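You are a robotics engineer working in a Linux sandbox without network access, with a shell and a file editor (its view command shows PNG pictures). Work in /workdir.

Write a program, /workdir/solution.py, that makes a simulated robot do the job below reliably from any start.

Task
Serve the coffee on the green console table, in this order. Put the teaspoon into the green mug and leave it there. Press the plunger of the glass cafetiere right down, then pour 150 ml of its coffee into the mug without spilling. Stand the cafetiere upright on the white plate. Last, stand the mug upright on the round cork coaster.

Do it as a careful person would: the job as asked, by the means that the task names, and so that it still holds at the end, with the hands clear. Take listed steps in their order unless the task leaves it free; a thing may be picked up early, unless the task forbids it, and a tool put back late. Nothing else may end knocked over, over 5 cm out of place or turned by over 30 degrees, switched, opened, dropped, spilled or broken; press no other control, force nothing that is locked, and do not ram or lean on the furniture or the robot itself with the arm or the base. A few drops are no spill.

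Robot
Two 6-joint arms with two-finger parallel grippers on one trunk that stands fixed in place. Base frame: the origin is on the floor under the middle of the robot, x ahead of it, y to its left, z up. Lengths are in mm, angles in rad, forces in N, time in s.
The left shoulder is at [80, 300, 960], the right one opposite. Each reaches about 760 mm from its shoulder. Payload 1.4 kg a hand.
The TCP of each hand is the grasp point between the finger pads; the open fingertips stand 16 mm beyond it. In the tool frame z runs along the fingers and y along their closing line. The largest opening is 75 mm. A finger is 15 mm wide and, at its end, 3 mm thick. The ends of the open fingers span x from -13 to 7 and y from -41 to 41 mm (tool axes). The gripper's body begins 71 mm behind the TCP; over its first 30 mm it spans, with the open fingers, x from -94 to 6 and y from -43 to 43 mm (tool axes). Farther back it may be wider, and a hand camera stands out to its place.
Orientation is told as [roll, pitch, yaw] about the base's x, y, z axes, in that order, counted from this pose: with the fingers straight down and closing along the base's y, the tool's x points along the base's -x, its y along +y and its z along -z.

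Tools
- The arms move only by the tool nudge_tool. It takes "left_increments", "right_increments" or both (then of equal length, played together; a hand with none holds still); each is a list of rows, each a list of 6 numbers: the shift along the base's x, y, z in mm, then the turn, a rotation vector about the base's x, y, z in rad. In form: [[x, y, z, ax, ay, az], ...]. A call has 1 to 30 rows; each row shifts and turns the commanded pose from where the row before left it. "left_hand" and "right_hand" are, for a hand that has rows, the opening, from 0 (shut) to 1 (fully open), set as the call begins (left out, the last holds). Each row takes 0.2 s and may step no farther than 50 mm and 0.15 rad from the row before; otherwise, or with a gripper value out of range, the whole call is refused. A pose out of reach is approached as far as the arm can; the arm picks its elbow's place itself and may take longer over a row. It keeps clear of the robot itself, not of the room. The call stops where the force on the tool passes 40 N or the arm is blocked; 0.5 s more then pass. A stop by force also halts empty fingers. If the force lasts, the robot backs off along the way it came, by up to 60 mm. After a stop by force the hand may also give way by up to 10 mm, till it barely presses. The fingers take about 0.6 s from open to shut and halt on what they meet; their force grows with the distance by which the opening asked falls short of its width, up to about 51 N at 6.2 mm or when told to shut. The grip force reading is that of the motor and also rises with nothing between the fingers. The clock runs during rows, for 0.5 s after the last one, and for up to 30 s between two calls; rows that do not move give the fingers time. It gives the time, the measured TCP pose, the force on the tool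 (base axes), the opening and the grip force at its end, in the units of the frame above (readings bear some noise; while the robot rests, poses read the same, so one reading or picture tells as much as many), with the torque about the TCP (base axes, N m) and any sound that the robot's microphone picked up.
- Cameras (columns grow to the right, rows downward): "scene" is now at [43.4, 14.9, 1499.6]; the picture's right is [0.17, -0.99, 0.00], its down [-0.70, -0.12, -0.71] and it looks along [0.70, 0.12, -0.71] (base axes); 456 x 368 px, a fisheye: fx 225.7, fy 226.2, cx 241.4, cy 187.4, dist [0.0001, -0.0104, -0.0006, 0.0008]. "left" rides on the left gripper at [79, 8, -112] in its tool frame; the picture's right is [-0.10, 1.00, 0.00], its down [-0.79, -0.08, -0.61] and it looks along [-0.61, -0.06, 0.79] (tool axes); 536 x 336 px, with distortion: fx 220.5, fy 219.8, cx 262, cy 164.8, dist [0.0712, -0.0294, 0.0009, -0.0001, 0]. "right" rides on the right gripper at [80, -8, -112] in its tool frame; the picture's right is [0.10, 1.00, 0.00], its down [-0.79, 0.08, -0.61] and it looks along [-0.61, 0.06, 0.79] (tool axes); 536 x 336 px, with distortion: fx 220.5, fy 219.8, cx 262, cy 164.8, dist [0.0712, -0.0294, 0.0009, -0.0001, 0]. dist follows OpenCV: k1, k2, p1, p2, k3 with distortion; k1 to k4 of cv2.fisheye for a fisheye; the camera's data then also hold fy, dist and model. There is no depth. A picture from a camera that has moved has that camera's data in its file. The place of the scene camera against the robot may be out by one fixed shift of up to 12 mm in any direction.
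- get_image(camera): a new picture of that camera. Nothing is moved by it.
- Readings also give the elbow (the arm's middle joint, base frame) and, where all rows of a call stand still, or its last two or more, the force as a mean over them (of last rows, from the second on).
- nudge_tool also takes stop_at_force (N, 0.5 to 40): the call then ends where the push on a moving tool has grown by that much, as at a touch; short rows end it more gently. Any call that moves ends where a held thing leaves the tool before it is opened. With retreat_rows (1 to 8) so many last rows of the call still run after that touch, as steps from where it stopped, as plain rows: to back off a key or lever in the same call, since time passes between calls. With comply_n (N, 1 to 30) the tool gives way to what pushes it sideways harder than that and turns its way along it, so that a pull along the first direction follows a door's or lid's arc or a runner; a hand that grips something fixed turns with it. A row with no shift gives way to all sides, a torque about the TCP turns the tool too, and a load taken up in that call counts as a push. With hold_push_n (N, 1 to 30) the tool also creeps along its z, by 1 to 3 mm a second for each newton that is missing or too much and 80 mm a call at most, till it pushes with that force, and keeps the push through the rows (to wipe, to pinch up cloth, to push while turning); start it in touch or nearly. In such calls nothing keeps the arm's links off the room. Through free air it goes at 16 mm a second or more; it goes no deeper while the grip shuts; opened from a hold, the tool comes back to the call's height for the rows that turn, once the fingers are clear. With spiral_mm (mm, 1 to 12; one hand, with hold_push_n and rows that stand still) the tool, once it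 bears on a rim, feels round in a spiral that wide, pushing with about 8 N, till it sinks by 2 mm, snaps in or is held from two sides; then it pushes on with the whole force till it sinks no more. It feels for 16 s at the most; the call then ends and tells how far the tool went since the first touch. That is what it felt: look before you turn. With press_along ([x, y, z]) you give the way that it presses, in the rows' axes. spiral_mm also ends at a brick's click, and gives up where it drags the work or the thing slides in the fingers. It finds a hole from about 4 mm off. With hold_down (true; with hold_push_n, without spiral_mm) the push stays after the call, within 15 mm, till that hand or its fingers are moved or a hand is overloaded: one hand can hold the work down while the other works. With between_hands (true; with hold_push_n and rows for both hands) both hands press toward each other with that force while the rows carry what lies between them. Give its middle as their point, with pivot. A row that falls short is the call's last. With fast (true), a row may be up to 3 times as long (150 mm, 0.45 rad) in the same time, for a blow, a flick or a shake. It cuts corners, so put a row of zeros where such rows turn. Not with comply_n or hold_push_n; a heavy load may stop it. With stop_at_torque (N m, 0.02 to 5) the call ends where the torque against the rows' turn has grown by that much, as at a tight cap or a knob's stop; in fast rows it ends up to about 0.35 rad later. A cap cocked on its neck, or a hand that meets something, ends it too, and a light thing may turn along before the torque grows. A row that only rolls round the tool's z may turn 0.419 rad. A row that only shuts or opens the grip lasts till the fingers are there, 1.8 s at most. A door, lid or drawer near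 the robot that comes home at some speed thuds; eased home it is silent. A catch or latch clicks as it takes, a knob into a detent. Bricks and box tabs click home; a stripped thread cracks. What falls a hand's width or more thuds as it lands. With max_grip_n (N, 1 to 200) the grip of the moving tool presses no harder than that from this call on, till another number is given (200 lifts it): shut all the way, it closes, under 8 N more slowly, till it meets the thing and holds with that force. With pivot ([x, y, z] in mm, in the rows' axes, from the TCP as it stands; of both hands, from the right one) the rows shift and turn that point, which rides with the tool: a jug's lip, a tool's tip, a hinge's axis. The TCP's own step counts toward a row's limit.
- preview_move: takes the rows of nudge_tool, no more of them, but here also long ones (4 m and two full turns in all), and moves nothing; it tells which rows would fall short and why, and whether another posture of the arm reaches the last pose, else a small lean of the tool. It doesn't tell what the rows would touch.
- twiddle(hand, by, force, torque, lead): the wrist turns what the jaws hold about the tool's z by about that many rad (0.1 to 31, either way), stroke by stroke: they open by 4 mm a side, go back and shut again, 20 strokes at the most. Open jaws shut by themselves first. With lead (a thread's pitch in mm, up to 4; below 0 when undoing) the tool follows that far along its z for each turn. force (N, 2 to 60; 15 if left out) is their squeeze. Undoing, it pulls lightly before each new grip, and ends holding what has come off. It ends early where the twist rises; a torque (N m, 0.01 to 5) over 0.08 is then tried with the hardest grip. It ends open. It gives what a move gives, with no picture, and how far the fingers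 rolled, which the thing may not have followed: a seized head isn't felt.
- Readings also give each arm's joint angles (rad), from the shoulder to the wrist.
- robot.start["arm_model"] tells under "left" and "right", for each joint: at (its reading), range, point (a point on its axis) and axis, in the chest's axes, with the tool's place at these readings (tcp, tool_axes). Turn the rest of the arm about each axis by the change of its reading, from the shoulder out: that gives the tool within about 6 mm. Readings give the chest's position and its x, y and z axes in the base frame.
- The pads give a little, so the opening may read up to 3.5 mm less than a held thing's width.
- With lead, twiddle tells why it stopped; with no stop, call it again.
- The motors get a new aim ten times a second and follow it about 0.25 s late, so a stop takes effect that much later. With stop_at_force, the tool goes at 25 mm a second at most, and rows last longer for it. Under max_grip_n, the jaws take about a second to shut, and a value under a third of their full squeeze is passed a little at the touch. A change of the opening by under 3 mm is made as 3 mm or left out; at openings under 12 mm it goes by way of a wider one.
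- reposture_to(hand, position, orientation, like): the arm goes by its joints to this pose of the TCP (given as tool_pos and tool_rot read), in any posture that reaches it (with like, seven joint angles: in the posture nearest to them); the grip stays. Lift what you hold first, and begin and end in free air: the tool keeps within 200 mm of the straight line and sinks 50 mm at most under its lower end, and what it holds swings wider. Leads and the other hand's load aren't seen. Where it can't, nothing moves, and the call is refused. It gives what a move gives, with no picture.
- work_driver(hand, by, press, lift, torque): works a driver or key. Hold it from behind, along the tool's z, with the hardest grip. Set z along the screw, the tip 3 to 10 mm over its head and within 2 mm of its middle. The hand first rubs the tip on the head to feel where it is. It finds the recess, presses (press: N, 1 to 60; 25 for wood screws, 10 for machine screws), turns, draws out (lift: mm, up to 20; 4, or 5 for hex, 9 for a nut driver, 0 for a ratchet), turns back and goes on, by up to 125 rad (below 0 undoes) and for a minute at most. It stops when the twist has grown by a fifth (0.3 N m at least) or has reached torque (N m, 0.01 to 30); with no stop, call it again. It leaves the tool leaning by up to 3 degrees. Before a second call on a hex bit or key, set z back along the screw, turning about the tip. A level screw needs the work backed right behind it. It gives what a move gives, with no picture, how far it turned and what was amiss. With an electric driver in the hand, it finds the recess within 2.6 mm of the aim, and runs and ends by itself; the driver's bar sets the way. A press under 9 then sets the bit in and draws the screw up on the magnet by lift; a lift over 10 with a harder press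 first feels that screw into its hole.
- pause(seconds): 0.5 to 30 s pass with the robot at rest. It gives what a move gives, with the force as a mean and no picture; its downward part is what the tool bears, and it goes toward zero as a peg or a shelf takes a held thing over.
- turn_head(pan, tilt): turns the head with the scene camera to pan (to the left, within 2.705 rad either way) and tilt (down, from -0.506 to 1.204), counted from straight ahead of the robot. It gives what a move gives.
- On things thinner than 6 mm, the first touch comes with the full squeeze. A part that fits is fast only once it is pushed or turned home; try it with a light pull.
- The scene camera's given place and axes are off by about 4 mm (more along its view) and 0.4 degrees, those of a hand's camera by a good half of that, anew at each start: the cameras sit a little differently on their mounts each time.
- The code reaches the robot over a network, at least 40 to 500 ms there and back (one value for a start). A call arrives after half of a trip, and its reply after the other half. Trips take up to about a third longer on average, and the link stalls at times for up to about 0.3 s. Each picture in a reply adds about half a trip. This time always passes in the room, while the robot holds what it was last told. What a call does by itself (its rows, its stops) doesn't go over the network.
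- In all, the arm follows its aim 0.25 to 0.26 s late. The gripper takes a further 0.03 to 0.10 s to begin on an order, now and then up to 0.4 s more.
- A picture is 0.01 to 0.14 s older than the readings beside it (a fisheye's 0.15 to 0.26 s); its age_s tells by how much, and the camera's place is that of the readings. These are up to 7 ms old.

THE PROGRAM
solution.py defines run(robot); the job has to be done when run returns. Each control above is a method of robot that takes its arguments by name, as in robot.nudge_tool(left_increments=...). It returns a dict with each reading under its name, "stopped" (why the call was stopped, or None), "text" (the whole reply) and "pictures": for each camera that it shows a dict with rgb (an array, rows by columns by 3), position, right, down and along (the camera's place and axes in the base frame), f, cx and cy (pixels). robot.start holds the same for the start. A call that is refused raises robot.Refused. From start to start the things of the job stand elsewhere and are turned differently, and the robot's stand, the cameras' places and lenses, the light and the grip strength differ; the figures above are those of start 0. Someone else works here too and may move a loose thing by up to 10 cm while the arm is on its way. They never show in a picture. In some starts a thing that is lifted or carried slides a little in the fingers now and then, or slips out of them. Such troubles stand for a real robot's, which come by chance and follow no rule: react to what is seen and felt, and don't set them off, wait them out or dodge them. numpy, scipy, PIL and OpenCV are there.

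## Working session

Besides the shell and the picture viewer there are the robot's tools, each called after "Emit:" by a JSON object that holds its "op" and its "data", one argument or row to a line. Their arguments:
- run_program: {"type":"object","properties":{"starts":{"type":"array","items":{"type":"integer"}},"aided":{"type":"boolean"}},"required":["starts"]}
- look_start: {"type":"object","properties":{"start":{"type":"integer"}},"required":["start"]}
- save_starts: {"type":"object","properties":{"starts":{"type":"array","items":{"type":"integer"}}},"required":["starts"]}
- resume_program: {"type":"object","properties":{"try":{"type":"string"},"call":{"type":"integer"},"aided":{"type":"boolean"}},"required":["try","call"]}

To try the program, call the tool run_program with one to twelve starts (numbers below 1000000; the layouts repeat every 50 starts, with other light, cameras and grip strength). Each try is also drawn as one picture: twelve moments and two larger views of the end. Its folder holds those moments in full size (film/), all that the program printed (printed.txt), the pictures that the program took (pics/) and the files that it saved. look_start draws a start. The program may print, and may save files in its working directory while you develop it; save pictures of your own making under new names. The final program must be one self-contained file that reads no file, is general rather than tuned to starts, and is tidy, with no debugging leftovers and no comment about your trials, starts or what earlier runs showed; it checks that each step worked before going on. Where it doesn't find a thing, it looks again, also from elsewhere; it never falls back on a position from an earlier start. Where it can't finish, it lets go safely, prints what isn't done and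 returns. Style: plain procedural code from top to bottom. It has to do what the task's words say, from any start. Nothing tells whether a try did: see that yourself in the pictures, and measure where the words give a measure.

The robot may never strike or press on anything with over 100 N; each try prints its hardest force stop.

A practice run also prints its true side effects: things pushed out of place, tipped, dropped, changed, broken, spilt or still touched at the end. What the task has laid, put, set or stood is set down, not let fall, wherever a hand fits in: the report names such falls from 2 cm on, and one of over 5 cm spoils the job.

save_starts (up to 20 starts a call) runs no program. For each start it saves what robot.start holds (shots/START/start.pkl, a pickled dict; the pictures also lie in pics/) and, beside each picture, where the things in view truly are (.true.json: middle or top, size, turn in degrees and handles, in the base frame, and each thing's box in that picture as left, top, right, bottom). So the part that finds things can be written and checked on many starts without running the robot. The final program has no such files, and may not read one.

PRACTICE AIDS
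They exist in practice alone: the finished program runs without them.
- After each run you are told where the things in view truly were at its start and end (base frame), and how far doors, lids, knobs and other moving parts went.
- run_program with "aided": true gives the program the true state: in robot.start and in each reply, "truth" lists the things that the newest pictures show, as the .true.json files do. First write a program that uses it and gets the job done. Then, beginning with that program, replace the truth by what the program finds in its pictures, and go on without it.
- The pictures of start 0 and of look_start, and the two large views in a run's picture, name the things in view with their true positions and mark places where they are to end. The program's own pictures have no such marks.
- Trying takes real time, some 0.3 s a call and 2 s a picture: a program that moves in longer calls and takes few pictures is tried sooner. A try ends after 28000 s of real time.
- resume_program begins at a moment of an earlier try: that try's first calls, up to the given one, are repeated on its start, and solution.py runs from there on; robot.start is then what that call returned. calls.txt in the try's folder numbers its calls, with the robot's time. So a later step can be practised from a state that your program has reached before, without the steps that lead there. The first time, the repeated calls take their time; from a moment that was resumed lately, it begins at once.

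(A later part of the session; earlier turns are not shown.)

```bash
cd /workdir; cat src/p5.py
```

```text
# ---------------------------------------------------------------- the plunger

KNOB_GAP = 52.0
KNOB_RETREAT = np.array([0.0, 0.0, -70.0])
POT_GAP = 41.0
POT_GRIP = (np.array([95.0, 11.0, 72.0]), aim(90 * DEG, 18 * DEG))      # from the side, one finger inside the handle
POT_STANDOFFS = [np.array([0.0, -95.0, 20.0]), np.array([0.0, -45.0, 4.0])]
POT_LOAD = (8.7, (np.array([3.0, 0.0, 75.0]) - POT_GRIP[0]) @ POT_GRIP[1])


def knob_pose(s, height, heading, pitch):
    """The tool on the knob. Fingers that point upward to reach it come level as it sinks toward the lid."""
    return place(s, "pot") + (height + 2) * UP, aim(heading, max(pitch, (2 - 0.2 * (height - KNOB_DOWN)) * DEG))


def knob_ease(s, hand, heading, pitch, pot_yaw):
    """How easily the hand comes up to the knob this way and takes it down, with the cafetiere turned so."""
    middle = place(s, "pot")[:2]
    solids = np.vstack([obstacles(s, ["pot"]), cylinders("pot", np.r_[middle, pot_yaw])[3:], [*middle, 50, TABLE + 182, 0]])
    poses = [knob_pose(s, height, heading, pitch) for height in np.unique(np.linspace(s.knob, KNOB_DOWN, 3))]
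    return ease(hand, poses + [shifted(poses[0], poses[0][1] @ KNOB_RETREAT)], solids, KNOB_GAP)


def knob_ways(s):
    """For each hand and pitch, a run of headings from which it might take the knob."""
    for hand, pitch in product(SIDE, np.array([16, 8, 24, 0, -10, -22]) * DEG):
        if pitch >= 0 or s.knob > KNOB_DOWN:
            yield hand, pitch, bearing(place(s, "pot") - shoulder(hand)) + np.arange(-70, 71, 10) * DEG


def knob_height(s, views):
    heights = np.arange(KNOB_DOWN - 4, KNOB_UP + 5, 2.0)
    return heights[np.argmax([scores(s, views, "pot", knob_outline(h), s.x[None, SLOT["pot"]])[0] for h in heights])]


def take_knob(s, hand, heading, pitch):
    grip = compose(inverse(thing_pose(s, "pot")), knob_pose(s, s.knob, heading, pitch))
    if not close_in(s, hand, "pot", grip, [grip[1] @ KNOB_RETREAT], KNOB_GAP):
        return False
    slide(s, hand, knob_pose(s, s.knob, heading, pitch), 15)
    settle(s, hand)
    if 17 < set_fingers(s, hand, 0) < 30:
        return True
    s.handled.add("pot")
    let_go(s, hand, KNOB_GAP, KNOB_RETREAT)
    return False


def push_home(s, hand, heading, pitch):
    """Take the knob down, pushing harder step by step till it sinks no more. Gives how far it went."""
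    arm, top = s.arm[hand], true_pose(s, hand)[0][2]
    poses = [knob_pose(s, height, heading, pitch) for height in np.linspace(s.knob, KNOB_DOWN, 21)[1:]]
    arm.centre, bottom = np.zeros(3), poses[-1]
    follow(s, hand, poses, -np.minimum(np.arange(len(poses)) + 1.0, 3.0))
    for push in np.arange(5.0, 24.0, 2.0):
        height = true_pose(s, hand)[0][2]
        stopped = follow(s, hand, [bottom] * 5, [0.5 - push] + [-push] * 4)
        now = true_pose(s, hand)[0][2]
        if stopped or (height - now < 1.5 and now < bottom[0][2] + 8):
            break
    sunk = top - true_pose(s, hand)[0][2]
    follow(s, hand, [bottom] * 2, [arm.weight / 2, 0.0])
    return sunk


def press_plunger(s):
    """One attempt at pressing the plunger right down."""
    plans = [(knob_ease(s, hand, heading, pitch, yaw(s, "pot")) - 0.2 * abs(heading - headings.mean()), hand, heading, pitch)
             for hand, pitch, headings in knob_ways(s) for heading in headings]
    _, hand, heading, pitch = max(plans, key=lambda plan: plan[0])
    if not take_knob(s, hand, heading, pitch):
        return False
    s.knob = max(KNOB_DOWN, s.knob - push_home(s, hand, heading, pitch))
    let_go(s, hand, KNOB_GAP, KNOB_RETREAT)
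    s.knob = knob_height(s, [take(s, hand)])
    if s.knob < KNOB_DOWN + 6:
        s.knob = KNOB_DOWN
    s.handled.add("pot")
    return s.knob == KNOB_DOWN


def pot_grip_ease(s, pot_yaw, spots=None):
    """How easily the right hand could take the cafetiere by its handle and lift it, were it turned so."""
    frame, solids = (place(s, "pot"), spin(UP * pot_yaw)), obstacles(s, ["pot"], spots)
    poses = [compose(frame, shifted(POT_GRIP, shift)) for shift in POT_STANDOFFS + [0 * UP]]
    spare = min(ease("right", poses, solids, POT_GAP, 10), ease("right", [shifted(poses[-1], 25 * UP)], solids, 12, 10, POT_LOAD))
    return min(spare, room_beside("pot", np.r_[frame[0][:2], pot_yaw], 0, solids) / 10)


def best_twist(s, spots=None):
    """(cost, angle): by how much the cafetiere should be turned on the spot so that its handle can be taken."""
    now, middle, solids, best = yaw(s, "pot"), place(s, "pot"), obstacles(s, ["pot"], spots), (np.inf, 0.0)
    spare = pot_grip_ease(s, now, spots)
    if spare > 0.5 and abs(wrap(now + 95 * DEG)) < 55 * DEG:
        return 1 - spare, 0.0
    for goal, sense in product(np.arange(-140, -49, 10) * DEG, (1, -1)):
        angle, spare = sense * ((sense * (goal - now)) % (2 * np.pi)), pot_grip_ease(s, goal, spots)
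        cost = 0.5 + abs(angle) / 4 + 2 * (1 - spare) + (goal + 95 * DEG) ** 2
        if spare > 0.1 and cost < best[0]:
            swept = now + np.linspace(0, angle, 2 + int(abs(angle) / 0.2))[1:]
            room = min(room_beside("pot", np.r_[middle[:2], a], 0, solids) for a in swept)
            if room > 8:
                best = min(best, (cost + (middle[0] > 620 and np.cos(swept).max() > 0.9), angle))
    return best


def twist_pot(s, angle):
    """Turn the cafetiere on the spot by its pressed knob, in one stroke toward this angle."""
    best = (-np.inf, None)
    for hand, pitch, headings in knob_ways(s):
        headings = headings[::int(np.sign(angle))]
        for i, first in enumerate(headings[:-1]):
            spare = 1.0
            for heading in headings[i:i + 9]:
                stroke = np.clip(heading - first, -abs(angle), abs(angle))
                spare = min(spare, knob_ease(s, hand, first + stroke, pitch, yaw(s, "pot") + stroke))
                if spare < 0.3:
                    break
                merit = abs(stroke) + 0.4 * spare - 0.1 * abs(first + stroke / 2 - headings.mean())
                if merit > best[0] and stroke:
                    best = (merit, (hand, pitch, first, stroke))
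                if abs(stroke) >= abs(angle):
                    break
    if best[1] is None or not take_knob(s, best[1][0], best[1][2], best[1][1]):
        return False
    hand, pitch, first, stroke = best[1]
    slide(s, hand, knob_pose(s, KNOB_DOWN - 2, first + stroke, pitch), turn=0.07)
    s.x[SLOT["pot"]][2] += stroke
    let_go(s, hand, KNOB_GAP, KNOB_RETREAT)
    s.handled.add("pot")
    return True


# ---------------------------------------------------------------- carrying

MUG_GAP, MUG_LIFT = 36.0, 20.0
MUG_RETREAT = np.array([-15.0, 0.0, -65.0])
POT_RETREAT = np.array([0.0, -95.0, 12.0]) @ POT_GRIP[1]
HELD_GAP = {"mug": (2.0, 12.0), "pot": (7.0, 17.0)}
DROOP = {"mug": 0.5, "pot": 0.045}      # how far a thing tips in the fingers, in rad per N m


def hold(s, hand, name, grip, load):
    """Note that a hand has gripped a thing, whose load (weight and centre) will tip it a little in the fingers."""
    arm, torque = s.arm[hand], load[0] * np.cross(UP, grip[1] @ load[1]) / 1000
    s.held, arm.grip, (arm.load, arm.centre) = name, (grip[0], spin(-DROOP[name] * torque) @ grip[1]), load


def still_holds(s, hand):
    return HELD_GAP[s.held][0] < finger_gap(s, hand) < HELD_GAP[s.held][1]


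def held_frame(s, hand):
    return compose(true_pose(s, hand), inverse(s.arm[hand].grip))


def haul(s, hand, frames):
    """Lead the held thing through frames, taking up its weight first. False if the arm was stopped or has lost it."""
    if not still_holds(s, hand):
        return False
    arm, weights = s.arm[hand], None
    poses = [compose(frame, arm.grip) for frame in frames]
    if not arm.weight:
        poses = [between_poses(arm.goal, poses[0], share) for share in (0.1, 0.25, 0.45, 0.7)] + poses
        weights = arm.load * np.minimum(np.arange(1, len(poses) + 1) / 4, 1)
    stopped = follow(s, hand, poses, weights)
    origin, axes = held_frame(s, hand)
    s.x[SLOT[s.held]], s.base[s.held] = np.r_[origin[:2], bearing(axes[:, 1]) - np.pi / 2], origin[2]
    return not stopped and still_holds(s, hand)


def low_way(s, hand, start, end, lift):
    """The frames of the roomiest way to take the held thing from spot to spot, just above the table."""
    solids, other, best = obstacles(s, [s.held]), balls_now(s, other_hand(hand)), (-np.inf, None)
    end = np.r_[end[:2], start[2] + wrap(end[2] - start[2])]
    aside = np.cross(UP, unit((end - start) * [1, 1, 0]))
    for offset, share in product((0, 40, -40, 90, -90, 150, -150), (0.5, 0.2, 0.8)):
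        via = start + share * (end - start) + offset * aside
        if offset and (via[0] > max(start[0], end[0]) + 20 or not bare_table(s, via, 35)):
            continue
        spots = resample(np.array([start, via, end]) * [1, 1, 150], 13) / [1, 1, 150]
        frames = [(np.r_[spot[:2], TABLE + lift], spin(UP * spot[2])) for spot in spots]
        rooms = np.array([min(room_beside(s.held, spot, lift - 10, solids),
                              room_around(other - [0, 0, lift, 0], np.array(cylinders(s.held, spot, s.knob))),
                              25 * ease(hand, [compose(frame, s.arm[hand].grip)], solids, 12, 25, other=other))
                          for spot, frame in zip(spots, frames)])
        room = np.min(rooms - np.minimum(20, np.minimum(rooms[0], rooms[-1])))
        if room > best[0]:
            best = (room, frames)
        if room > -2:
            break
    return best[1]


def carry(s, hand, start, end, lift, first=()):
    """Take the held thing, after any first frames, from one spot to just above another. Whether it got there."""
    if not haul(s, hand, list(first) + low_way(s, hand, start, end, lift)):
        return False
    settle(s, hand, 3)
    return still_holds(s, hand)


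def set_down(s, hand, grip, spot):
    """Lower the held thing onto a spot and let that take its weight over."""
    arm, frame = s.arm[hand], frame_at(s, spot)
    down, standing = line(arm.goal, compose(frame, arm.grip), 7), compose(frame, (arm.grip[0], grip[1]))
    shares = np.array([0.2, 0.4, 0.6, 0.8, 1.0, 1.0])
    poses = down + [between_poses(down[-1], standing, share) for share in shares]
    follow(s, hand, poses, [arm.weight] * len(down) + list(arm.weight * (1 - shares)))
    s.x[SLOT[s.held]], s.base[s.held] = spot, frame[0][2]


def mug_grips(s):
    """(cost, grip) for the pinches on the mug's rim with which the left hand can take it."""
    frame, solids, found = thing_pose(s, "mug"), obstacles(s, ["mug"]), []
    natural = bearing(frame[0] - shoulder("left")) - yaw(s, "mug")
    for offset, side, pitch in product(np.arange(-60, 61, 15) * DEG, (1, -1), np.array([48, 35, 60, 24]) * DEG):
        where = natural + offset + side * np.pi / 2
        grip = 40.5 * toward(where) + 92 * UP, aim(natural + offset, pitch)
        behind = wrap(np.array([0.0, s.lean]) - where) * side       # the fingers come in from this side
        crowded = np.max(ramp(np.abs(behind - 10 * DEG), 75 * DEG, 45 * DEG))
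        poses = [compose(frame, shifted(grip, shift)) for shift in (0 * UP, grip[1] @ MUG_RETREAT)]
        spare = ease("left", poses, solids, MUG_GAP)
        if spare > 0.15 and crowded < 1:
            found.append((2 * crowded + 1 - spare + (offset / 2) ** 2 + abs(pitch - 48 * DEG), grip))
    return sorted(found, key=lambda entry: entry[0])


def mug_move_ease(s, grip, spot):
    """How easily the left hand could stand the mug at a spot with this grip."""
    frame, solids = frame_at(s, spot), obstacles(s, ["mug", "coaster"])
    poses = [compose(frame, shifted(grip, shift)) for shift in (0 * UP, grip[1] @ MUG_RETREAT)]
    return min(ease("left", poses, solids, MUG_GAP), room_beside("mug", spot, 0, solids) / 15)


def lift_mug(s, grip):
    """Take the mug by its rim and lift it a little. Whether the left hand has it."""
    if not close_in(s, "left", "mug", grip, [grip[1] @ MUG_RETREAT + 15 * UP], MUG_GAP):
        return False
    origin, axes = frame = thing_pose(s, "mug")
    slide(s, "left", compose(frame, shifted(grip, -25 * grip[1][:, 2])), 15)
    settle(s, "left", 3.5)
    slide(s, "left", compose(frame, grip), 9)
    set_fingers(s, "left", 0)
    hold(s, "left", "mug", grip, (3.4 + 0.0098 * s.poured, (np.array([3.0, 0.0, 45.0]) - grip[0]) @ grip[1]))
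    if haul(s, "left", [(np.r_[origin[:2], TABLE + MUG_LIFT], axes)]):
        settle(s, "left", 5, 1)
        return True
    let_go(s, "left", MUG_GAP, MUG_RETREAT)
    return False


def move_mug(s, grip, spot):
    if lift_mug(s, grip):
        if carry(s, "left", s.x[SLOT["mug"]], spot, MUG_LIFT):
            set_down(s, "left", grip, spot)
        let_go(s, "left", MUG_GAP, MUG_RETREAT)


def coaster_spot(s, grip):
    """(cost, spot) for standing the mug on the coaster with this grip."""
    spots = {turn: np.r_[place(s, "coaster")[:2], yaw(s, "mug") + turn] for turn in np.arange(-90, 91, 15) * DEG}
    return min(((4 * (1 - mug_move_ease(s, grip, spot)) + 0.1 * abs(turn), spot) for turn, spot in spots.items()),
               key=lambda plan: plan[0])


def mug_onto_coaster(s):
    """One attempt at standing the mug on the coaster, unless it stands there."""
    if length(place(s, "coaster")[:2] - place(s, "mug")[:2]) < 12:
        return True
    plans = [(cost + coaster_spot(s, grip)[0], grip) for cost, grip in mug_grips(s)]
    grip = min(plans, key=lambda plan: plan[0], default=(np.inf, None))[1]
    if grip and lift_mug(s, grip):
        for _ in range(3):
            spot = coaster_spot(s, grip)[1]
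            if not carry(s, "left", s.x[SLOT["mug"]], spot, MUG_LIFT):
                break
            if not has_moved(s, "coaster"):
                set_down(s, "left", grip, spot)
                break
        let_go(s, "left", MUG_GAP, MUG_RETREAT)
    return False
```

```bash
cd /workdir; cat src/p6.py src/p9.py src/dev.py src/x0.py; cat lg.sh vw.py ed.py build.sh
```

```text
# ---------------------------------------------------------------- pouring

LIP = np.array([-46.0, 0.0, 167.0])
WANTED_ML = 150.0
FIRST_TILT, LAST_TILT = 45 * DEG, 92 * DEG
POT_LIFT, PLATE_LIFT = 26.0, 42.0


def pouring_frame(mug, side, tilt):
    """The cafetiere's frame when it is tilted so far toward the mug from this side (the bearing of its handle)."""
    axes = spin(UP * side) @ spin(-EY * tilt)
    out, height = 20 + 57 * ramp(tilt, FIRST_TILT, 0), max(POT_LIFT + 167 * np.cos(tilt), 112 + 45 * np.cos(tilt))
    return mug + out * toward(side) + height * UP - axes @ LIP, axes


def give(hand, pose, load):
    """By how many mm the command must lead a pose to bear a load."""
    q = joints_for(hand, pose)
    return length(tool_pose(hand, q + sag(hand, q, *load))[0] - pose[0])


def best_pour(s, spot):
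    """(cost, side) of the best way to pour into the mug, were it standing at this spot."""
    mug, best = np.r_[spot[:2], TABLE], (np.inf, None)
    solids = obstacles(s, ["pot", "mug"])
    for side in np.arange(-125, -64, 10) * DEG:
        frames = [pouring_frame(mug, side, tilt) for tilt in (0, FIRST_TILT, 88 * DEG)]
        poses = [compose(frame, POT_GRIP) for frame in frames]
        crowded = np.max(ramp(np.abs(wrap(spot[2] + np.array([0.0, s.lean]) - side)), 85 * DEG, 50 * DEG))
        cost = 2 * crowded + (side + 95 * DEG) ** 2 + 3 * ramp(give("right", poses[1], POT_LOAD), 58, 74)
        if crowded < 1 and cost < best[0]:
            spare = ease("right", poses, solids, 12, 20, POT_LOAD)
            spare = min(spare, room_beside("pot", np.r_[frames[0][0][:2], side], 10, solids) / 15)
            if spare > 0.2:
                best = min(best, (cost + 2 * (1 - spare), side))
    return best


def place_mug(s):
    """See to it that the mug stands where it can be filled and lets the cafetiere be taken. True if it did before."""
    now = s.x[SLOT["mug"]]
    cost_of_staying = best_pour(s, now)[0] + best_twist(s)[0]
    if cost_of_staying < 2.5:
        return True
    grips, solids, spots = mug_grips(s)[:16], obstacles(s, ["mug"]), []
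    for x, y in product(range(400, 601, 25), range(-60, 221, 28)):
        if bare_table(s, np.array([x, y]), 62):
            for turn in np.arange(-90, 91, 30) * DEG:
                spot = np.array([x, y, now[2] + turn])
                room = room_beside("mug", spot, 0, solids)
                if room > 15:
                    spots.append((best_pour(s, spot)[0] + length(spot[:2] - now[:2]) / 200 + 0.2 * abs(turn)
                                  + ramp(room, 45, 15), spot))
    best = (np.inf, None, None)
    for cost, spot in sorted(spots, key=lambda entry: entry[0])[:80]:
        if cost < best[0] - 0.5:
            cost_of_move, grip = min(((own + 4 * (1 - mug_move_ease(s, grip, spot)), grip) for own, grip in grips),
                                     key=lambda entry: entry[0], default=(np.inf, None))
            if cost_of_move < 4 and cost + cost_of_move < best[0]:
                best = min(best, (cost + cost_of_move + best_twist(s, {"mug": spot})[0], grip, spot), key=lambda e: e[0])
    if best[0] + 0.5 >= cost_of_staying:
        return cost_of_staying < np.inf
    move_mug(s, *best[1:])
    return False


def face_handle(s):
    """Turn the cafetiere till the right hand can take its handle. True if it could before."""
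    cost, angle = best_twist(s)
    if angle:
        twist_pot(s, angle)
    return cost < np.inf and not angle


def take_pot(s):
    """Grip the cafetiere's handle. Whether the right hand has it."""
    if not close_in(s, "right", "pot", POT_GRIP, POT_STANDOFFS, POT_GAP):
        return False
    settle(s, "right")
    slide(s, "right", compose(thing_pose(s, "pot"), POT_GRIP), 9)
    settle(s, "right", 4, 1)
    set_fingers(s, "right", 0)
    hold(s, "right", "pot", POT_GRIP, (POT_LOAD[0] - 0.0098 * s.poured, POT_LOAD[1]))
    if still_holds(s, "right"):
        return True
    let_go(s, "right", POT_GAP, POT_RETREAT)
    return False


def tilting(s, side, start, end):
    """The cafetiere's frames from one tilt (left out) to another, over the mug."""
    tilts = np.linspace(start, end, max(4, int(abs(end - start) / (4.5 * DEG))) + 1)[1:]
    return [pouring_frame(place(s, "mug"), side, tilt) for tilt in tilts]


def pouring_spot(s, side):
    return np.r_[pouring_frame(place(s, "mug"), side, 0)[0][:2], side]


def way_to_mug(s, side):
    return low_way(s, "right", s.x[SLOT["pot"]], pouring_spot(s, side), POT_LIFT) + tilting(s, side, 0, FIRST_TILT)


def pouring_balls(s, side):
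    """Balls that cover the right arm and the cafetiere on their way to the mug and all through the pour."""
    balls = []
    for frame in (way_to_mug(s, side) + tilting(s, side, FIRST_TILT, LAST_TILT))[::3]:
        balls += [arm_balls("right", joints_for("right", compose(frame, POT_GRIP)), 12),
                  np.c_[frame[0] + np.outer([150, KNOB_DOWN], frame[1][:, 2]), [62, 14]]]
    return np.vstack(balls)


def watch_pour(s):
    """Note how full the mug is and how the cafetiere has slid in the fingers. False if either does not show."""
    arm, view = s.arm["right"], take(s, "left")
    mug, frame = mug_in_view(s, view), held_frame(s, "right")
    if mug is None:
        return False
    poured = coffee_in_mug(s, view, mug)
    arm.weight, s.poured = arm.weight - 0.0098 * (poured - s.poured), poured
    slid, strength = find_part(s, view, "knob", knob_outline(KNOB_DOWN, 16), shifted(frame, mug - place(s, "mug")), 10.0)
    if strength > 0.3 and length(slid) > 6:
        arm.grip = shifted(arm.grip, -0.5 * slid @ frame[1])
    return strength > 0.25


def pour_on(s, side, tilt):
    """Tilt the cafetiere on from this tilt, in ever smaller steps, till the mug has its coffee. Gives the last tilt."""
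    before = [s.poured] * 2
    while tilt < LAST_TILT and (watch_pour(s) or watch_pour(s)):
        missing, gain = WANTED_ML - s.poured, max(0.0, (s.poured - before[-2]) / 2)
        before.append(s.poured)
        if missing < 0.5 + 0.3 * gain:
            break
        if pose_error(s, "right") > 9:
            learn_trim(s, "right")
        start, tilt = tilt, tilt + np.clip((missing - gain) / 60, 0.12, 1.3) * DEG
        if not haul(s, "right", tilting(s, side, start, tilt)):
            break
    return tilt


def fill_mug(s, side):
    """Pour, hold back and read the level once it is calm; top up if that is short. Gives the last tilt."""
    tilt = FIRST_TILT
    for _ in range(3):
        tilt = pour_on(s, side, tilt)
        back = max(FIRST_TILT, tilt - 14 * DEG)
        haul(s, "right", tilting(s, side, tilt, back))
        s.reading = s.robot.pause(seconds=2.5)
        if not watch_pour(s) or s.poured > WANTED_ML - 6 or tilt >= LAST_TILT:
            return back
        tilt -= 0.5 * DEG
        haul(s, "right", tilting(s, side, back, tilt - 4 * DEG) + tilting(s, side, tilt - 4 * DEG, tilt))
    return tilt


def plate_spot(s):
    """The spot on the plate at which the right arm holds the cafetiere most easily."""
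    solids, plans = obstacles(s, ["pot"]), []
    for angle in np.arange(-160, -39, 10) * DEG:
        spot = np.r_[place(s, "plate")[:2], angle]
        poses = [compose(frame_at(s, spot, lift), shifted(POT_GRIP, shift))
                 for lift, shift in ((30, 0 * UP), (0, 0 * UP), (0, POT_GRIP[1] @ POT_RETREAT))]
        spare = min(ease("right", poses[:1], solids, 12, 10, POT_LOAD), ease("right", poses, solids, POT_GAP, 10))
        plans.append((2 * spare - give("right", poses[0], POT_LOAD) / 30, spot))
    return max(plans, key=lambda plan: plan[0])[1]


def stand_pot_on_plate(s, start, first=()):
    """After any first frames, take the held cafetiere from a spot to the plate and stand it there."""
    for _ in range(3):
        spot = plate_spot(s)
        if not carry(s, "right", start, spot, PLATE_LIFT, first):
            break
        if not has_moved(s, "plate"):
            set_down(s, "right", POT_GRIP, spot)
            break
        start, first = spot, ()
    let_go(s, "right", POT_GAP, POT_RETREAT)


def pour_coffee(s):
    """One attempt at the pour or at what it needs first; the cafetiere goes on to the plate in the same grip."""
    if not (place_mug(s) and face_handle(s) and take_pot(s)):
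        return False
    side = best_pour(s, s.x[SLOT["mug"]])[1]
    if side is not None and peep(s, -20 * DEG, pouring_balls(s, side)):
        side = best_pour(s, s.x[SLOT["mug"]])[1]
        if side is not None and haul(s, "right", way_to_mug(s, side)):
            settle(s, "right", 4, 2)
            back = tilting(s, side, fill_mug(s, side), 0)
            rises = np.linspace(0, PLATE_LIFT - POT_LIFT, len(back))
            stand_pot_on_plate(s, pouring_spot(s, side), [shifted(frame, rise * UP) for frame, rise in zip(back, rises)])
            return s.poured > WANTED_ML - 10
    let_go(s, "right", POT_GAP, POT_RETREAT)
    return False


def pot_onto_plate(s):
    """One attempt at standing the cafetiere on the plate, unless it stands there."""
    if length(place(s, "plate")[:2] - place(s, "pot")[:2]) < 18:
        return True
    if face_handle(s) and take_pot(s):
        stand_pot_on_plate(s, s.x[SLOT["pot"]].copy())
    return False


# ---------------------------------------------------------------- the job

def begin(robot):
    """The program's state, with both hands raised from the table."""
    start = robot.start
    s = SimpleNamespace(robot=robot, reading=start, x=np.zeros(len(SPREAD)), cov=np.diag(SPREAD ** 2), known=set(),
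                        handled=set(), held=None, seen={}, base=dict.fromkeys(THINGS, TABLE), knob=KNOB_UP, lean=None,
                        poured=0.0, relays=0, pan=None, views=[], first_views=[], mount={}, arm={})
    for hand in SIDE:
        pose = read_pose(start, hand)
        s.mount[hand] = compose(inverse(pose), camera_as_read(start["pictures"][hand]))
        s.arm[hand] = SimpleNamespace(command=pose, goal=pose, trim=np.zeros(6), way=np.zeros(6), weight=0.0, load=0.0,
                                      centre=np.zeros(3), grip=None, balls=NO_BALLS)
    for hand in SIDE:
        x, y, z = s.arm[hand].goal[0]
        slide(s, hand, (np.array([x - 15, y, max(z, TABLE + 108)]), aim(0, 72 * DEG)), 30)
    s.first_views = [take(s, hand) for hand in SIDE]
    return s


def serve(s):
    """The last step's attempt: it ends only when one look shows the cafetiere and the mug in their places."""
    return pot_onto_plate(s) and mug_onto_coaster(s)


def achieve(s, attempt, tries):
    """Look at the table and make an attempt, again and again till it tells that its step is done."""
    for _ in range(tries):
        if not (survey(s) or survey(s)):
            return False
        if attempt(s):
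            return True
    return False


def run(robot):
    s = begin(robot)
    steps = [(spoon_into_mug, 8, "the teaspoon is not in the mug"), (press_plunger, 6, "the plunger is not pressed down"),
             (pour_coffee, 14, "the 150 ml are not poured"), (pot_onto_plate, 8, "the cafetiere is not on the plate"),
             (serve, 8, "the mug is not on the coaster")]
    for i, (attempt, tries, _) in enumerate(steps):
        if not achieve(s, attempt, tries):
            print("Not done: " + "; ".join(step[2] for step in steps[i:]) + ".")
            break
    for hand in SIDE:
        rest(s, hand)


# ================================================================ DEV ONLY
import pickle, time, traceback
np.set_printoptions(precision=1, suppress=True, linewidth=200)
_LOG = open('log.txt', 'w')
_S = [None]
_N = [0]; _moves = []
def log(*a):
    s = _S[0]
    print('%6.1f' % (s.reading['time'] if s else 0), *a, file=_LOG, flush=True)
def _fmt(v):
    if isinstance(v, (bool, np.bool_, str, type(None))): return str(v)
    if isinstance(v, (float, np.floating)): return '%.2f' % v
    if isinstance(v, np.ndarray) and v.size <= 6: return str(v.round(2))
    if isinstance(v, tuple) and len(v) == 2 and isinstance(v[1], np.ndarray) and v[1].shape == (3, 3):
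        z, x = v[1][:, 2], v[1][:, 0]
        h, p = np.arctan2(z[1], z[0]), -np.arcsin(z[2]); m = aim(h, p).T @ v[1]
        return '<%s h%.0f p%.0f r%.0f>' % (v[0].round(0), h / DEG, p / DEG, np.arctan2(m[1, 0], m[0, 0]) / DEG)
    if isinstance(v, tuple) and len(v) <= 4: return '(' + ','.join(_fmt(k) for k in v) + ')'
    if isinstance(v, int): return str(v)
    return '_'
_depth = [0]
def _trace(name):
    if name not in globals(): return
    f = globals()[name]
    def g(s, *a, **k):
        _S[0] = s
        log('  ' * _depth[0] + name, *map(_fmt, a), *('%s=%s' % (i, _fmt(j)) for i, j in k.items()))
        _depth[0] += 1
        try: r = f(s, *a, **k)
        finally: _depth[0] -= 1
        if r is not None: log('  ' * _depth[0] + '->', name, _fmt(r))
        return r
    globals()[name] = g
_follow, _refine, _take, _support = follow, refine, take, support
def follow(s, hand, poses, weights=None, **o):
    _S[0] = s
    r = _follow(s, hand, poses, weights, **o)
    t = true_pose(s, hand); R = s.reading; A = s.arm[hand]; q = joints_for(hand, poses[-1])
    _moves.append((hand, len(poses), q, true_joints(s, hand), A.way.copy(), A.trim.copy(), sag(hand, q, A.weight, A.centre), A.weight, s.held, R[hand + '_finger_gap'], R['time']))
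    log('  ' * _depth[0] + '.', hand[0], len(poses), _fmt(poses[-1]), 'err', t[0] - poses[-1][0], turn_between(poses[-1][1], t[1]) / DEG,
        'lag %.0f' % length(read_pose(R, hand)[0] - s.arm[hand].command[0]), 'F', R[hand + '_force'], 'gap', R[hand + '_finger_gap'], R[hand + '_gripper_force'],
        'w%.1f' % s.arm[hand].weight, r or '', R.get('sound') or '')
    return r
_views = []
def take(s, camera):
    v = _take(s, camera); _N[0] += 1; v.n = _N[0]
    _views.append((camera, v.picture, {k: u for k, u in s.reading.items() if k != 'pictures'}, s.x.copy(), s.cov.copy(), set(s.known), s.knob, dict(s.base), dict(held=s.held, lean=s.lean, arm=pickle.loads(pickle.dumps(s.arm)), goals={h: s.arm[h].goal for h in SIDE})))
    log('  ' * _depth[0] + 'pic', len(_views) - 1, camera)
    return v
def refine(s, view, names):
    x0 = s.x.copy(); _refine(s, view, names); d = s.x - x0
    log('  ' * _depth[0] + 'refine', view.name, ' '.join('%s %s/%.2f' % (n[:3], (d[SLOT[n]] / [1, 1, DEG]), _support(s, [view], n, s.x[SLOT[n]])) for n in names),
        s.x[SLOT[view.name]] / DEG if view.name != 'scene' else '')
def where(s):
    log('AT', ' '.join('%s %s' % (n, s.x[SLOT[n]] / [1, 1, DEG]) for n in sorted(s.known)), 'knob', s.knob, 'lean', s.lean and round(s.lean / DEG), 'ml %.0f' % s.poured)
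def snap(s, tag):
    where(s)
    d = {k: v for k, v in vars(s).items() if k != 'robot'}
    pickle.dump(d, open('snap_%s.pkl' % tag, 'wb')); log('SNAP', tag, 'calls', s.robot.n)
class _Count:
    def __init__(self, r): self.r, self.n, self.start, self.Refused = r, 0, r.start, r.Refused
    def __getattr__(self, k):
        def f(**a):
            self.n += 1; return getattr(self.r, k)(**a)
        return f
def restore(robot, path):
    s = SimpleNamespace(robot=robot, **pickle.load(open('/workdir/runs/' + path, 'rb'))); _S[0] = s; return s
for _n in '''undisturbed measure close_in travel set_fingers pick_spoon relay_spoon dip_spoon spoon_into_mug locate let_go press_plunger take_knob push_home knob_height twist_pot move_mug set_down mug_onto_coaster place_mug has_moved lift_mug peep pour_on take_pot fill_mug stand_pot_on_plate pour_coffee pot_onto_plate'''.split() + TRACE.split(): _trace(_n)
_survey, _K = survey, [0]
def survey(s):
    r = _survey(s); _K[0] += 1; snap(s, str(_K[0])); return r
_ml, _part, _lean = coffee_in_mug, find_part, spoon_lean
def coffee_in_mug(s, v, m):
    r = _ml(s, v, m); log('  ' * _depth[0] + 'ML %.0f' % r, 'tilt %.1f' % (np.arccos(held_frame(s, 'right')[1][2, 2]) / DEG) if s.held else ''); return r
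def find_part(s, v, n, *a):
    r = _part(s, v, n, *a); log('  ' * _depth[0] + 'part', n, r[0], '%.2f' % r[1]); return r
def spoon_lean(s, v, m):
    r = _lean(s, v, m); log('  ' * _depth[0] + 'LEAN', r and round(r / DEG)); return r
_run = run
def run(robot):
    robot = _Count(robot)
    try: dev_run(robot)
    except Exception:
        log(traceback.format_exc()); print(traceback.format_exc()[-400:])
    finally:
        if _S[0]: where(_S[0]); pickle.dump((_views, _S[0].mount), open('views.pkl', 'wb')); pickle.dump(_moves, open('moves.pkl', 'wb'))

TRACE = ''
def dev_run(robot): _run(robot)
#!/bin/bash
# lg.sh RUN_START [from_t to_t] : condensed log
awk -v a=${2:-0} -v b=${3:-99999} '$1+0>=a && $1+0<=b' runs/$1/log.txt | grep -v -E "refine|locate|undisturbed$|undisturbed True|measure _|measure True|close_in True| set_fingers (left|right)" | sed -E 's/ +/ /g; s/\. / /g; s/\[ /[/g; s/\.\]/]/g; s/, /,/g; s/ \]/]/g' | cut -c1-${W:-170}
# vw.py RUN scale cols idx[:names]... : draw logged views (estimate as before the refine; with + after refine)
exec(open('/workdir/dv.py').read())
def logged(run,i):
    V,mount=pickle.load(open(f'/workdir/runs/{run}/views.pkl','rb'))
    cam,pic,rd,x,cov,known,knob,base=V[i][:8]
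    s=SimpleNamespace(reading=rd,x=x.copy(),cov=cov.copy(),known=set(known),knob=knob,base=dict(base),mount=mount,held=None,lean=None,handled=set(),poured=0.,last_view={})
    if len(V[i])>8: vars(s).update(V[i][8])
    return s,make_view(s,cam,pic)
def sheet(ims,cols):
    H=max(i.shape[0] for i in ims);W=max(i.shape[1] for i in ims)
    ims=[np.pad(i,((0,H-i.shape[0]),(0,W-i.shape[1]),(0,0))) for i in ims]
    while len(ims)%cols: ims.append(ims[0]*0)
    cv2.imwrite('/workdir/v/a.png',np.vstack([np.hstack(ims[i:i+cols]) for i in range(0,len(ims),cols)]))
if __name__=='__main__':
    run,sc,cols=sys.argv[1],float(sys.argv[2]),int(sys.argv[3]);ims=[]
    for a in sys.argv[4:]:
        r=run
        if '/' in a: r,a=a.split('/')
        s,v=logged(r,int(a.strip('+-')))
        if '+' in a: refine(s,v,sorted(s.known))
        im=draw(s,v,[] if '-' in a else sorted(s.known),sc);cv2.putText(im,r[-7:]+' '+a,(4,16),0,.5,(0,255,255),1);ims.append(im)
    sheet(ims,cols)
def sub(f,a,b,n=1):
    t=open(f).read();assert t.count(a)>=1,(f,a[:60]);assert n!=1 or t.count(a)==1,(f,a[:60],t.count(a));open(f,'w').write(t.replace(a,b))
def between(f,a,b,new):
    t=open(f).read();i=t.index(a);j=t.index(b,i) if b else len(t);open(f,'w').write(t[:i]+new+t[j:])
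#!/bin/bash
# build.sh            -> final ; build.sh exp.py -> dev build with exp.py (defines TRACE, dev_run)
cd /workdir
if [ -z "$1" ]; then cat src/p[1-9].py > solution.py; else cat src/p[1-9].py "$1" src/dev.py > solution.py; fi
python -m py_compile solution.py && wc -l solution.py
```

```bash
cd /workdir; ls runs | tail -12; ls runs/029_start0 | head -30; W=150 ./lg.sh 029_start0 150 235 | head -150
```

```text
023_start5
024_start14
024_start2
024_start40
025_start2
026_start5
027_start2
028_start5
029_start0
029_start14
029_start40
029_start43
calls.txt
film
film.png
log.txt
moves.pkl
pics
printed.txt
snap_1.pkl
snap_10.pkl
snap_2.pkl
snap_3.pkl
snap_4.pkl
snap_5.pkl
snap_6.pkl
snap_7.pkl
snap_8.pkl
snap_9.pkl
solution.py
views.pkl
 154.7  l 24 <[462 112 1189] h-51 p36 r-90> err [-1 0.3 -1.4] [-0.1 -0.1 -0.5] lag 5 F [-4.9,1.4,-2.9] gap 0.0 36.0 w0.0 
 154.7 pic 34 left
 154.7 part mug [-0.5 0.7 1.5] 0.57
 154.7 LEAN 42
 154.7 ML 0 tilt 1.2
 154.7 -> peep True
 161.4  r 27 <[495 -109 1089] h-18 p13 r-44> err [-2.6 -0.5 -6.2] [-0.9 1.4 0.2] lag 62 F [-2.3,-1.2,-7.9] gap 12.2 50.1 w8.7 
 162.2  r 1 <[495 -109 1089] h-18 p13 r-44> err [1.4 -0.2 -0.6] [0.2 -0.3 -0.1] lag 64 F [-4.5,-4.0,-10.8] gap 12.2 51.2 w9.2 
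 162.2 fill_mug -1.66
 162.2 pour_on -1.66 0.79
 162.2 pic 35 left
 162.2 part mug [-0 0.7 0.9] 0.56
 162.2 ML 0 tilt 44.8
 162.2 part knob [15 -2.2 3] 0.64
 163.8  r 4 <[488 -107 1090] h-18 p13 r-46> err [1.3 2 -3.9] [-0.1 0.3 0.1] lag 61 F [-1.2,-1.9,-10.0] gap 12.2 51.1 w9.2 
 163.8 pic 36 left
 163.8 part mug [-0 0.5 0.5] 0.55
 163.8 ML 0 tilt 46.4
 163.8 part knob [12.4 -5.3 0] 0.66
 165.4  r 4 <[482 -104 1093] h-18 p13 r-47> err [0.1 0.8 -3.6] [-0.4 0.3 -0] lag 59 F [-1.4,-3.4,-11.2] gap 12.2 50.9 w9.2 
 165.4 pic 37 left
 165.4 part mug [-0.2 0.6 0.7] 0.54
 165.4 ML 0 tilt 48.0
 165.4 part knob [9.8 -4.8 -1.6] 0.64
 166.9  r 4 <[477 -101 1096] h-19 p12 r-48> err [0.7 2.1 -4.3] [-0.2 0.4 0.3] lag 58 F [-2.3,-3.6,-11.7] gap 12.2 50.7 w9.2 
 166.9 pic 38 left
 166.9 part mug [-0.2 0.7 0.6] 0.51
 166.9 ML 0 tilt 49.2
 166.9 part knob [7.5 -3.9 -1.7] 0.59
 168.5  r 4 <[473 -98 1100] h-19 p12 r-50> err [-0.5 1.1 -3.7] [-0.6 0.5 0.3] lag 57 F [-1.2,-3.8,-10.7] gap 12.2 51.6 w9.2 
 168.5 pic 39 left
 168.5 part mug [-0.2 0.6 0.4] 0.47
 168.5 ML 0 tilt 50.9
 168.5 part knob [6.8 -3.6 -3] 0.60
 170.1  r 4 <[470 -95 1104] h-19 p12 r-51> err [0.1 0.5 -2.1] [-0 0.2 0.1] lag 54 F [-3.8,-4.6,-12.2] gap 12.2 50.7 w9.2 
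 170.1 pic 40 left
 170.1 part mug [0.1 0.5 0.4] 0.48
 170.1 ML 0 tilt 51.5
 170.1 part knob [5.3 -2.7 -2.6] 0.57
 171.6  r 4 <[467 -92 1108] h-19 p11 r-52> err [-0.3 0.1 0.4] [-0.2 0.1 0.2] lag 50 F [-3.0,-3.7,-9.0] gap 12.2 51.0 w9.2 
 171.6 pic 41 left
 171.6 part mug [0.1 0.6 0.4] 0.48
 171.6 ML 0 tilt 53.1
 171.6 part knob [5 -2.5 -2.5] 0.55
 173.2  r 4 <[465 -89 1112] h-20 p11 r-53> err [-0.3 0.4 0] [-0.6 -0.1 0.2] lag 50 F [0.1,-2.5,-9.7] gap 12.2 50.6 w9.2 
 173.2 pic 42 left
 173.2 part mug [0.1 0.6 0.3] 0.46
 173.2 ML 0 tilt 54.7
 173.2 part knob [4 -1.9 -2.4] 0.57
 174.8  r 4 <[465 -88 1115] h-20 p11 r-55> err [-0.2 -0.3 -0.5] [-0.4 0 0.2] lag 50 F [-2.6,-3.3,-10.2] gap 12.2 50.9 w9.2 
 174.8 pic 43 left
 174.8 part mug [0.2 0.6 0.3] 0.47
 174.8 ML 0 tilt 55.8
 174.8 part knob [4.2 -2.4 -2.2] 0.58
 176.4  r 4 <[465 -86 1117] h-20 p10 r-56> err [-0.2 0.2 -0.7] [-0.3 0.3 0.3] lag 49 F [-2.1,-1.7,-9.2] gap 12.2 51.1 w9.2 
 176.4 pic 44 left
 176.4 part mug [0 0.7 0.4] 0.46
 176.4 ML 0 tilt 57.1
 176.4 part knob [4.2 -2.6 -2.1] 0.59
 178.1  r 4 <[465 -85 1120] h-20 p10 r-57> err [-0.1 -1.5 -2.2] [-0.5 0.4 0.1] lag 50 F [-2.8,-4.4,-10.7] gap 12.2 51.3 w9.2 
 178.1 pic 45 left
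 178.1 part mug [-0 0.7 0.3] 0.45
 178.1 ML 0 tilt 58.5
 178.1 part knob [4.5 -2.8 -2] 0.62
 179.7  r 4 <[466 -83 1122] h-20 p10 r-59> err [0.9 0.5 0.9] [0.1 -0.5 0] lag 49 F [-3.4,-5.9,-12.1] gap 12.2 51.1 w9.2 
 179.7 pic 46 left
 179.7 part mug [-0.1 0.8 0.5] 0.48
 179.7 ML 0 tilt 59.2
 179.7 part knob [4.5 -3 -2.4] 0.58
 181.3  r 4 <[466 -81 1124] h-21 p9 r-60> err [1.4 1.5 3.8] [0.5 -1.2 -0] lag 46 F [-5.6,-9.2,-13.1] gap 12.2 51.1 w9.2 
 181.3 pic 47 left
 181.3 part mug [-0 0.8 0.4] 0.48
 181.3 ML 0 tilt 60.0
 181.3 part knob [4.8 -3.5 -2.2] 0.57
 182.9  r 4 <[463 -78 1128] h-21 p9 r-61> err [0.7 0.9 1.4] [0.5 -0.9 -0.3] lag 47 F [-3.7,-6.8,-11.6] gap 12.2 51.0 w9.2 
 182.9 pic 48 left
 182.9 part mug [0 0.7 0.3] 0.46
 182.9 ML 0 tilt 61.3
 182.9 part knob [4.2 -2.6 -2.4] 0.58
 184.5  r 4 <[464 -76 1130] h-21 p9 r-62> err [1.2 1.2 4.7] [0.5 -1 -0.1] lag 44 F [1.2,2.4,-6.8] gap 12.2 51.2 w9.2 
 184.5 pic 49 left
 184.5 part mug [0 0.7 0.3] 0.47
 184.5 ML -3 tilt 62.6
 184.5 part knob [4.4 -2.6 -2] 0.58
 186.1  r 4 <[464 -74 1132] h-21 p8 r-64> err [-0.3 0.1 3.3] [0.5 -0.9 -0.3] lag 45 F [-3.3,-4.1,-9.6] gap 12.2 50.8 w9.3 
 186.1 pic 50 left
 186.1 part mug [0.2 0.6 0.3] 0.46
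 186.1 ML 11 tilt 64.0
 186.1 part knob [3.8 -2.6 -1.7] 0.56
 187.7  r 4 <[464 -72 1134] h-21 p8 r-65> err [-0.1 -0.3 4] [0.6 -0.9 -0.3] lag 43 F [-2.3,-5.3,-9.8] gap 12.2 51.5 w9.1 
 187.7 pic 51 left
 187.7 part mug [0.4 0.7 0.3] 0.44
 187.7 ML 43 tilt 65.2
 187.7 part knob [3.8 -2.9 -1.5] 0.56
 189.3  r 4 <[464 -70 1136] h-22 p8 r-66> err [-0.1 0.1 5.2] [0.6 -1.5 -0.6] lag 40 F [-5.0,-10.5,-12.1] gap 12.2 51.2 w8.8 
 189.3 pic 52 left
 189.3 part mug [0.8 0.5 0.2] 0.44
 189.3 ML 70 tilt 66.3
 189.3 part knob [3.7 -3.2 -1.3] 0.55
 190.9  r 4 <[464 -68 1138] h-22 p7 r-67> err [0.3 -0.5 4.7] [0.2 -1.4 -0.5] lag 39 F [-3.1,-4.2,-9.4] gap 12.2 50.9 w8.5 
 190.9 pic 53 left
 190.9 part mug [1.1 0.6 0.1] 0.44
 190.9 ML 96 tilt 67.6
 190.9 part knob [3.8 -3.4 -1.1] 0.56
 192.6  r 4 <[464 -68 1138] h-22 p7 r-67> err [1 -0.2 5.5] [0.2 -1.3 -0.3] lag 37 F [-4.5,-6.7,-8.7] gap 12.2 50.9 w8.3 
 192.6 pic 54 left
 192.6 part mug [0.3 0.8 0.3] 0.46
 192.6 ML 122 tilt 68.1
 192.6 part knob [3.9 -3.4 -1.3] 0.56
 194.2  r 4 <[464 -67 1139] h-22 p7 r-68> err [0.1 0.5 2] [-0.6 -0.2 0] lag 36 F [-1.3,-5.2,-11.3] gap 12.2 50.9 w8.0 
 194.2 pic 55 left
 194.2 part mug [0.4 -0 0.2] 0.46
 194.2 ML 130 tilt 69.1
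 194.2 part knob [4.3 -3 -1.5] 0.61
 195.8  r 4 <[464 -67 1139] h-22 p7 r-68> err [0.3 0.5 2.9] [-0.6 -0.4 0.1] lag 35 F [-0.5,1.2,-5.4] gap 12.2 51.0 w8.0 
 195.8 pic 56 left
 195.8 part mug [0.9 0.1 0.3] 0.42
 195.8 ML 144 tilt 69.3
 195.8 part knob [4.3 -3 -1.3] 0.60
 197.4  r 4 <[464 -67 1139] h-22 p7 r-68> err [0.4 0.5 2.7] [-0.5 -0.4 0.1] lag 34 F [-2.3,-2.1,-7.0] gap 12.2 50.8 w7.8 
 197.4 pic 57 left
 197.4 part mug [1 1.5 -0.1] 0.46
 197.4 ML 162 tilt 69.3
 197.4 part knob [4.1 -4.6 -1.2] 0.60
 197.4 -> pour_on 1.20
 199.0  r 4 <[461 -85 1116] h-20 p11 r-54> err [1.1 0.6 -3.7] [-0.4 -0 -0.2] lag 43 F [3.0,6.0,-5.5] gap 12.2 51.1 w7.6 
 202.1 pic 58 left
 202.1 part mug [1.2 0 0] 0.40
 202.1 ML 162 tilt 55.2
 202.1 part knob [2 2 -3.5] 0.61
 202.1 -> fill_mug 0.96
 202.1 stand_pot_on_plate [489.9 -44.6 -1.7] _
 208.0  r 25 <[551 -390 1040] h51 p18 r2> err [0.1 -4.7 -0] [-0.9 0.1 -0.8] lag 38 F [-7.6,7.1,-11.4] gap 12.2 50.8 w7.6 
 208.9  r 1 <[551 -390 1040] h51 p18 r2> err [-0.2 -0.9 -2.5] [-0.5 0.3 -0.2] lag 37 F [2.8,-4.0,-4.9] gap 12.2 51.4 w7.9 
 208.9 has_moved plate
 208.9 pic 59 scene
 208.9 pic 60 left
 208.9 pic 61 right
 208.9 -> has_moved False
 208.9 set_down right <[95 11 72] h90 p18 r0> [497.5 -310.9 -0.7]
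 212.5  r 12 <[551 -390 1004] h50 p18 r0> err [-0.1 0.6 4] [1.6 -0.2 0] lag 4 F [5.5,-5.4,2.6] gap 12.2 50.7 w0.0 
 212.5 let_go right 41.00 [17.9 -0 -94.1]
 213.3  r 1 <[551 -390 1004] h50 p18 r0> err [0 0.7 3.7] [1.7 -0.1 0.1] lag 6 F [-0.3,0.9,0.8] gap 12.2 50.9 w0.0 
 214.9 -> set_fingers 41.20
 216.9  r 7 <[490 -462 1016] h50 p18 r0> err [1.1 -2.9 0.3] [-0.6 -0.9 -0.6] lag 2 F [0.5,1.6,-0.4] gap 41.2 0.0 w0.0 
 216.9 -> pour_coffee True
 216.9 travel left <[310 410 1100] h-25 p38 r0> gap=0
 222.1  l 23 <[310 410 1100] h-25 p38 r-0> err [-0.7 0.5 -3] [0.3 0.5 0.1] lag 4 F [1.5,1.0,2.3] gap 0.0 36.2 w0.0 
 222.1 travel right <[310 -410 1100] h25 p38 r-0> gap=0
 226.4  r 18 <[310 -410 1100] h25 p38 r0> err [-0.5 -1.3 -1.3] [-0 0.3 -0.2] lag 4 F [0.8,-3.2,1.6] gap 0.0 27.9 w0.0 
```

```bash
cd /workdir; grep -E "ML|LEAN|AT |part" runs/029_start40/log.txt | sed -E 's/ +/ /g' | cut -c1-200 | head -90
```

```text
 11.4 AT coaster [638.3 345.8 0. ] mug [560. 214.8 -2.3] plate [ 514.7 -154.5 1.8] pot [ 629.3 92. -141.4] spoon [459.5 148.3 -95.8] knob 327.0 lean None ml 0
 55.3 part mug [-0.7 1. 1.7] 0.60
 55.3 LEAN 18
 55.3 ML 0 
 61.3 AT coaster [635.3 345.5 -2. ] mug [557.4 216.7 -1. ] plate [ 513.5 -153.5 1.7] pot [ 626.7 94.2 -140.9] knob 327.0 lean 20 ml 0
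 93.1 AT coaster [635.5 345.8 -2. ] mug [557. 216.7 -0.9] plate [ 513.7 -153.4 1.6] pot [ 626. 94.7 -140.4] knob 209.0 lean 20 ml 0
 128.4 AT coaster [634.9 346.6 -1.9] mug [428.8 167.4 -2.9] plate [ 513.3 -154. 1.5] pot [ 625.3 94.3 -140.4] knob 209.0 lean 20 ml 0
 162.7 AT coaster [634.9 346.4 -1.9] mug [429. 166.8 -2.3] plate [ 513.6 -154.5 1.4] pot [ 625.2 86.3 -104.5] knob 209.0 lean 20 ml 0
 186.0 part mug [-0.4 0.9 1.6] 0.62
 186.0 LEAN 12
 186.0 ML 0 tilt 0.9
 193.0 part mug [-0. 0.8 0.9] 0.66
 193.0 ML 0 tilt 44.5
 193.0 part knob [-8.3 -6.5 -6.6] 0.73
 194.6 part mug [-0.1 0.8 0.9] 0.67
 194.6 ML 0 tilt 46.7
 194.6 part knob [-3.9 -4.3 -2.9] 0.69
 196.1 part mug [-0.2 0.9 1. ] 0.67
 196.1 ML 0 tilt 48.0
 196.1 part knob [-1.6 -2.4 -1.6] 0.69
 197.6 part mug [-0.2 0.9 1. ] 0.65
 197.6 ML 0 tilt 49.2
 197.6 part knob [-1.5 -2.4 -1.5] 0.69
 199.3 part mug [-0.2 1. 1.1] 0.65
 199.3 ML 0 tilt 50.7
 199.3 part knob [-1.4 -2.7 -1.8] 0.66
 200.8 part mug [-0.3 1. 1.1] 0.66
 200.8 ML 0 tilt 51.7
 200.8 part knob [-1.4 -2.7 -1.5] 0.66
 202.3 part mug [-0.3 1.1 1. ] 0.58
 202.3 ML 0 tilt 53.2
 202.3 part knob [-1.1 -3.3 -1.5] 0.59
 203.9 part mug [-0.3 1. 1. ] 0.63
 203.9 ML 0 tilt 53.4
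 203.9 part knob [-1. -2.9 -1.4] 0.64
 205.4 part mug [-0.2 0.9 1. ] 0.59
 205.4 ML 0 tilt 55.7
 205.4 part knob [-0.7 -3.2 -0.8] 0.58
 206.9 part mug [-0.3 1.1 1. ] 0.59
 206.9 ML 0 tilt 56.3
 206.9 part knob [-0.7 -3.6 -1.6] 0.60
 208.4 part mug [-0.2 1. 1. ] 0.59
 208.4 ML 0 tilt 57.5
 208.4 part knob [-0.2 -3.4 -1. ] 0.59
 209.9 part mug [-0.3 1. 1. ] 0.58
 209.9 ML 0 tilt 58.7
 209.9 part knob [-0.3 -3.2 -1.1] 0.56
 211.4 part mug [-0.4 1. 1. ] 0.57
 211.4 ML 0 tilt 60.2
 211.4 part knob [-0.2 -3.3 -1. ] 0.55
 213.0 part mug [-0.1 1. 0.8] 0.56
 213.0 ML -3 tilt 61.8
 213.0 part knob [-0.1 -3.9 -0.8] 0.53
 214.5 part mug [-0.2 1. 0.9] 0.55
 214.5 ML 11 tilt 62.7
 214.5 part knob [-0.1 -4. -0.6] 0.52
 216.0 part mug [-0.3 1. 1. ] 0.57
 216.0 ML 26 tilt 63.8
 216.0 part knob [ 0. -4. -0.5] 0.53
 217.6 part mug [-0.2 1. 1. ] 0.57
 217.6 ML 52 tilt 65.1
 217.6 part knob [ 0.4 -4.2 -0.5] 0.51
 219.1 part mug [-0.1 1. 0.9] 0.55
 219.1 ML 108 tilt 66.6
 219.1 part knob [ 0. -4.4 -0.1] 0.52
 220.7 part mug [0.1 1.1 0.7] 0.51
 220.7 ML 123 tilt 67.7
 220.7 part knob [ 0.5 -4.5 0.8] 0.55
 222.3 part mug [-0.1 1. 0.9] 0.53
 222.3 ML 141 tilt 67.3
 222.3 part knob [ 0.5 -4.3 -0.3] 0.54
 223.8 part mug [0.1 0.9 0.7] 0.53
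 223.8 ML 150 tilt 67.6
 223.8 part knob [-1.2 -2.7 -0.9] 0.55
 228.6 part mug [0.9 0.7 0.3] 0.48
 228.6 ML 156 tilt 54.2
 228.6 part knob [-2.6 -1.9 -1.9] 0.58
 250.6 AT coaster [633.5 344.2 -1.9] mug [430.1 166.7 -5.2] plate [ 511.3 -157.7 -0.1] pot [ 525.3 -161.4 -30.9] knob 209.0 lean 14 ml 156
 250.6 AT coaster [633.6 343.8 -1.9] mug [430.3 166.7 -6. ] plate [ 511. -158. -0.1] pot [ 524.9 -161.9 -31.7] knob 209.0 lean 14 ml 156
 293.0 AT coaster [629.3 343.5 -4. ] mug [645.8 339.2 -8.8] plate [ 510. -157.3 -0.2] pot [ 523.7 -161.1 -31.9] knob 209.0 lean 14 ml 156
 330.8 AT coaster [628.4 340.8 0. ] mug [632.1 330.4 -4.8] plate [ 509.8 -157. -0.2] pot [ 523.4 -161. -31.9] knob 209.0 lean 14 ml 156
 330.8 AT coaster [628.4 340.8 0. ] mug [632.1 330.4 -4.8] plate [ 509.8 -157. -0.2] pot [ 523.4 -161. -31.9] knob 209.0 lean 14 ml 156
```

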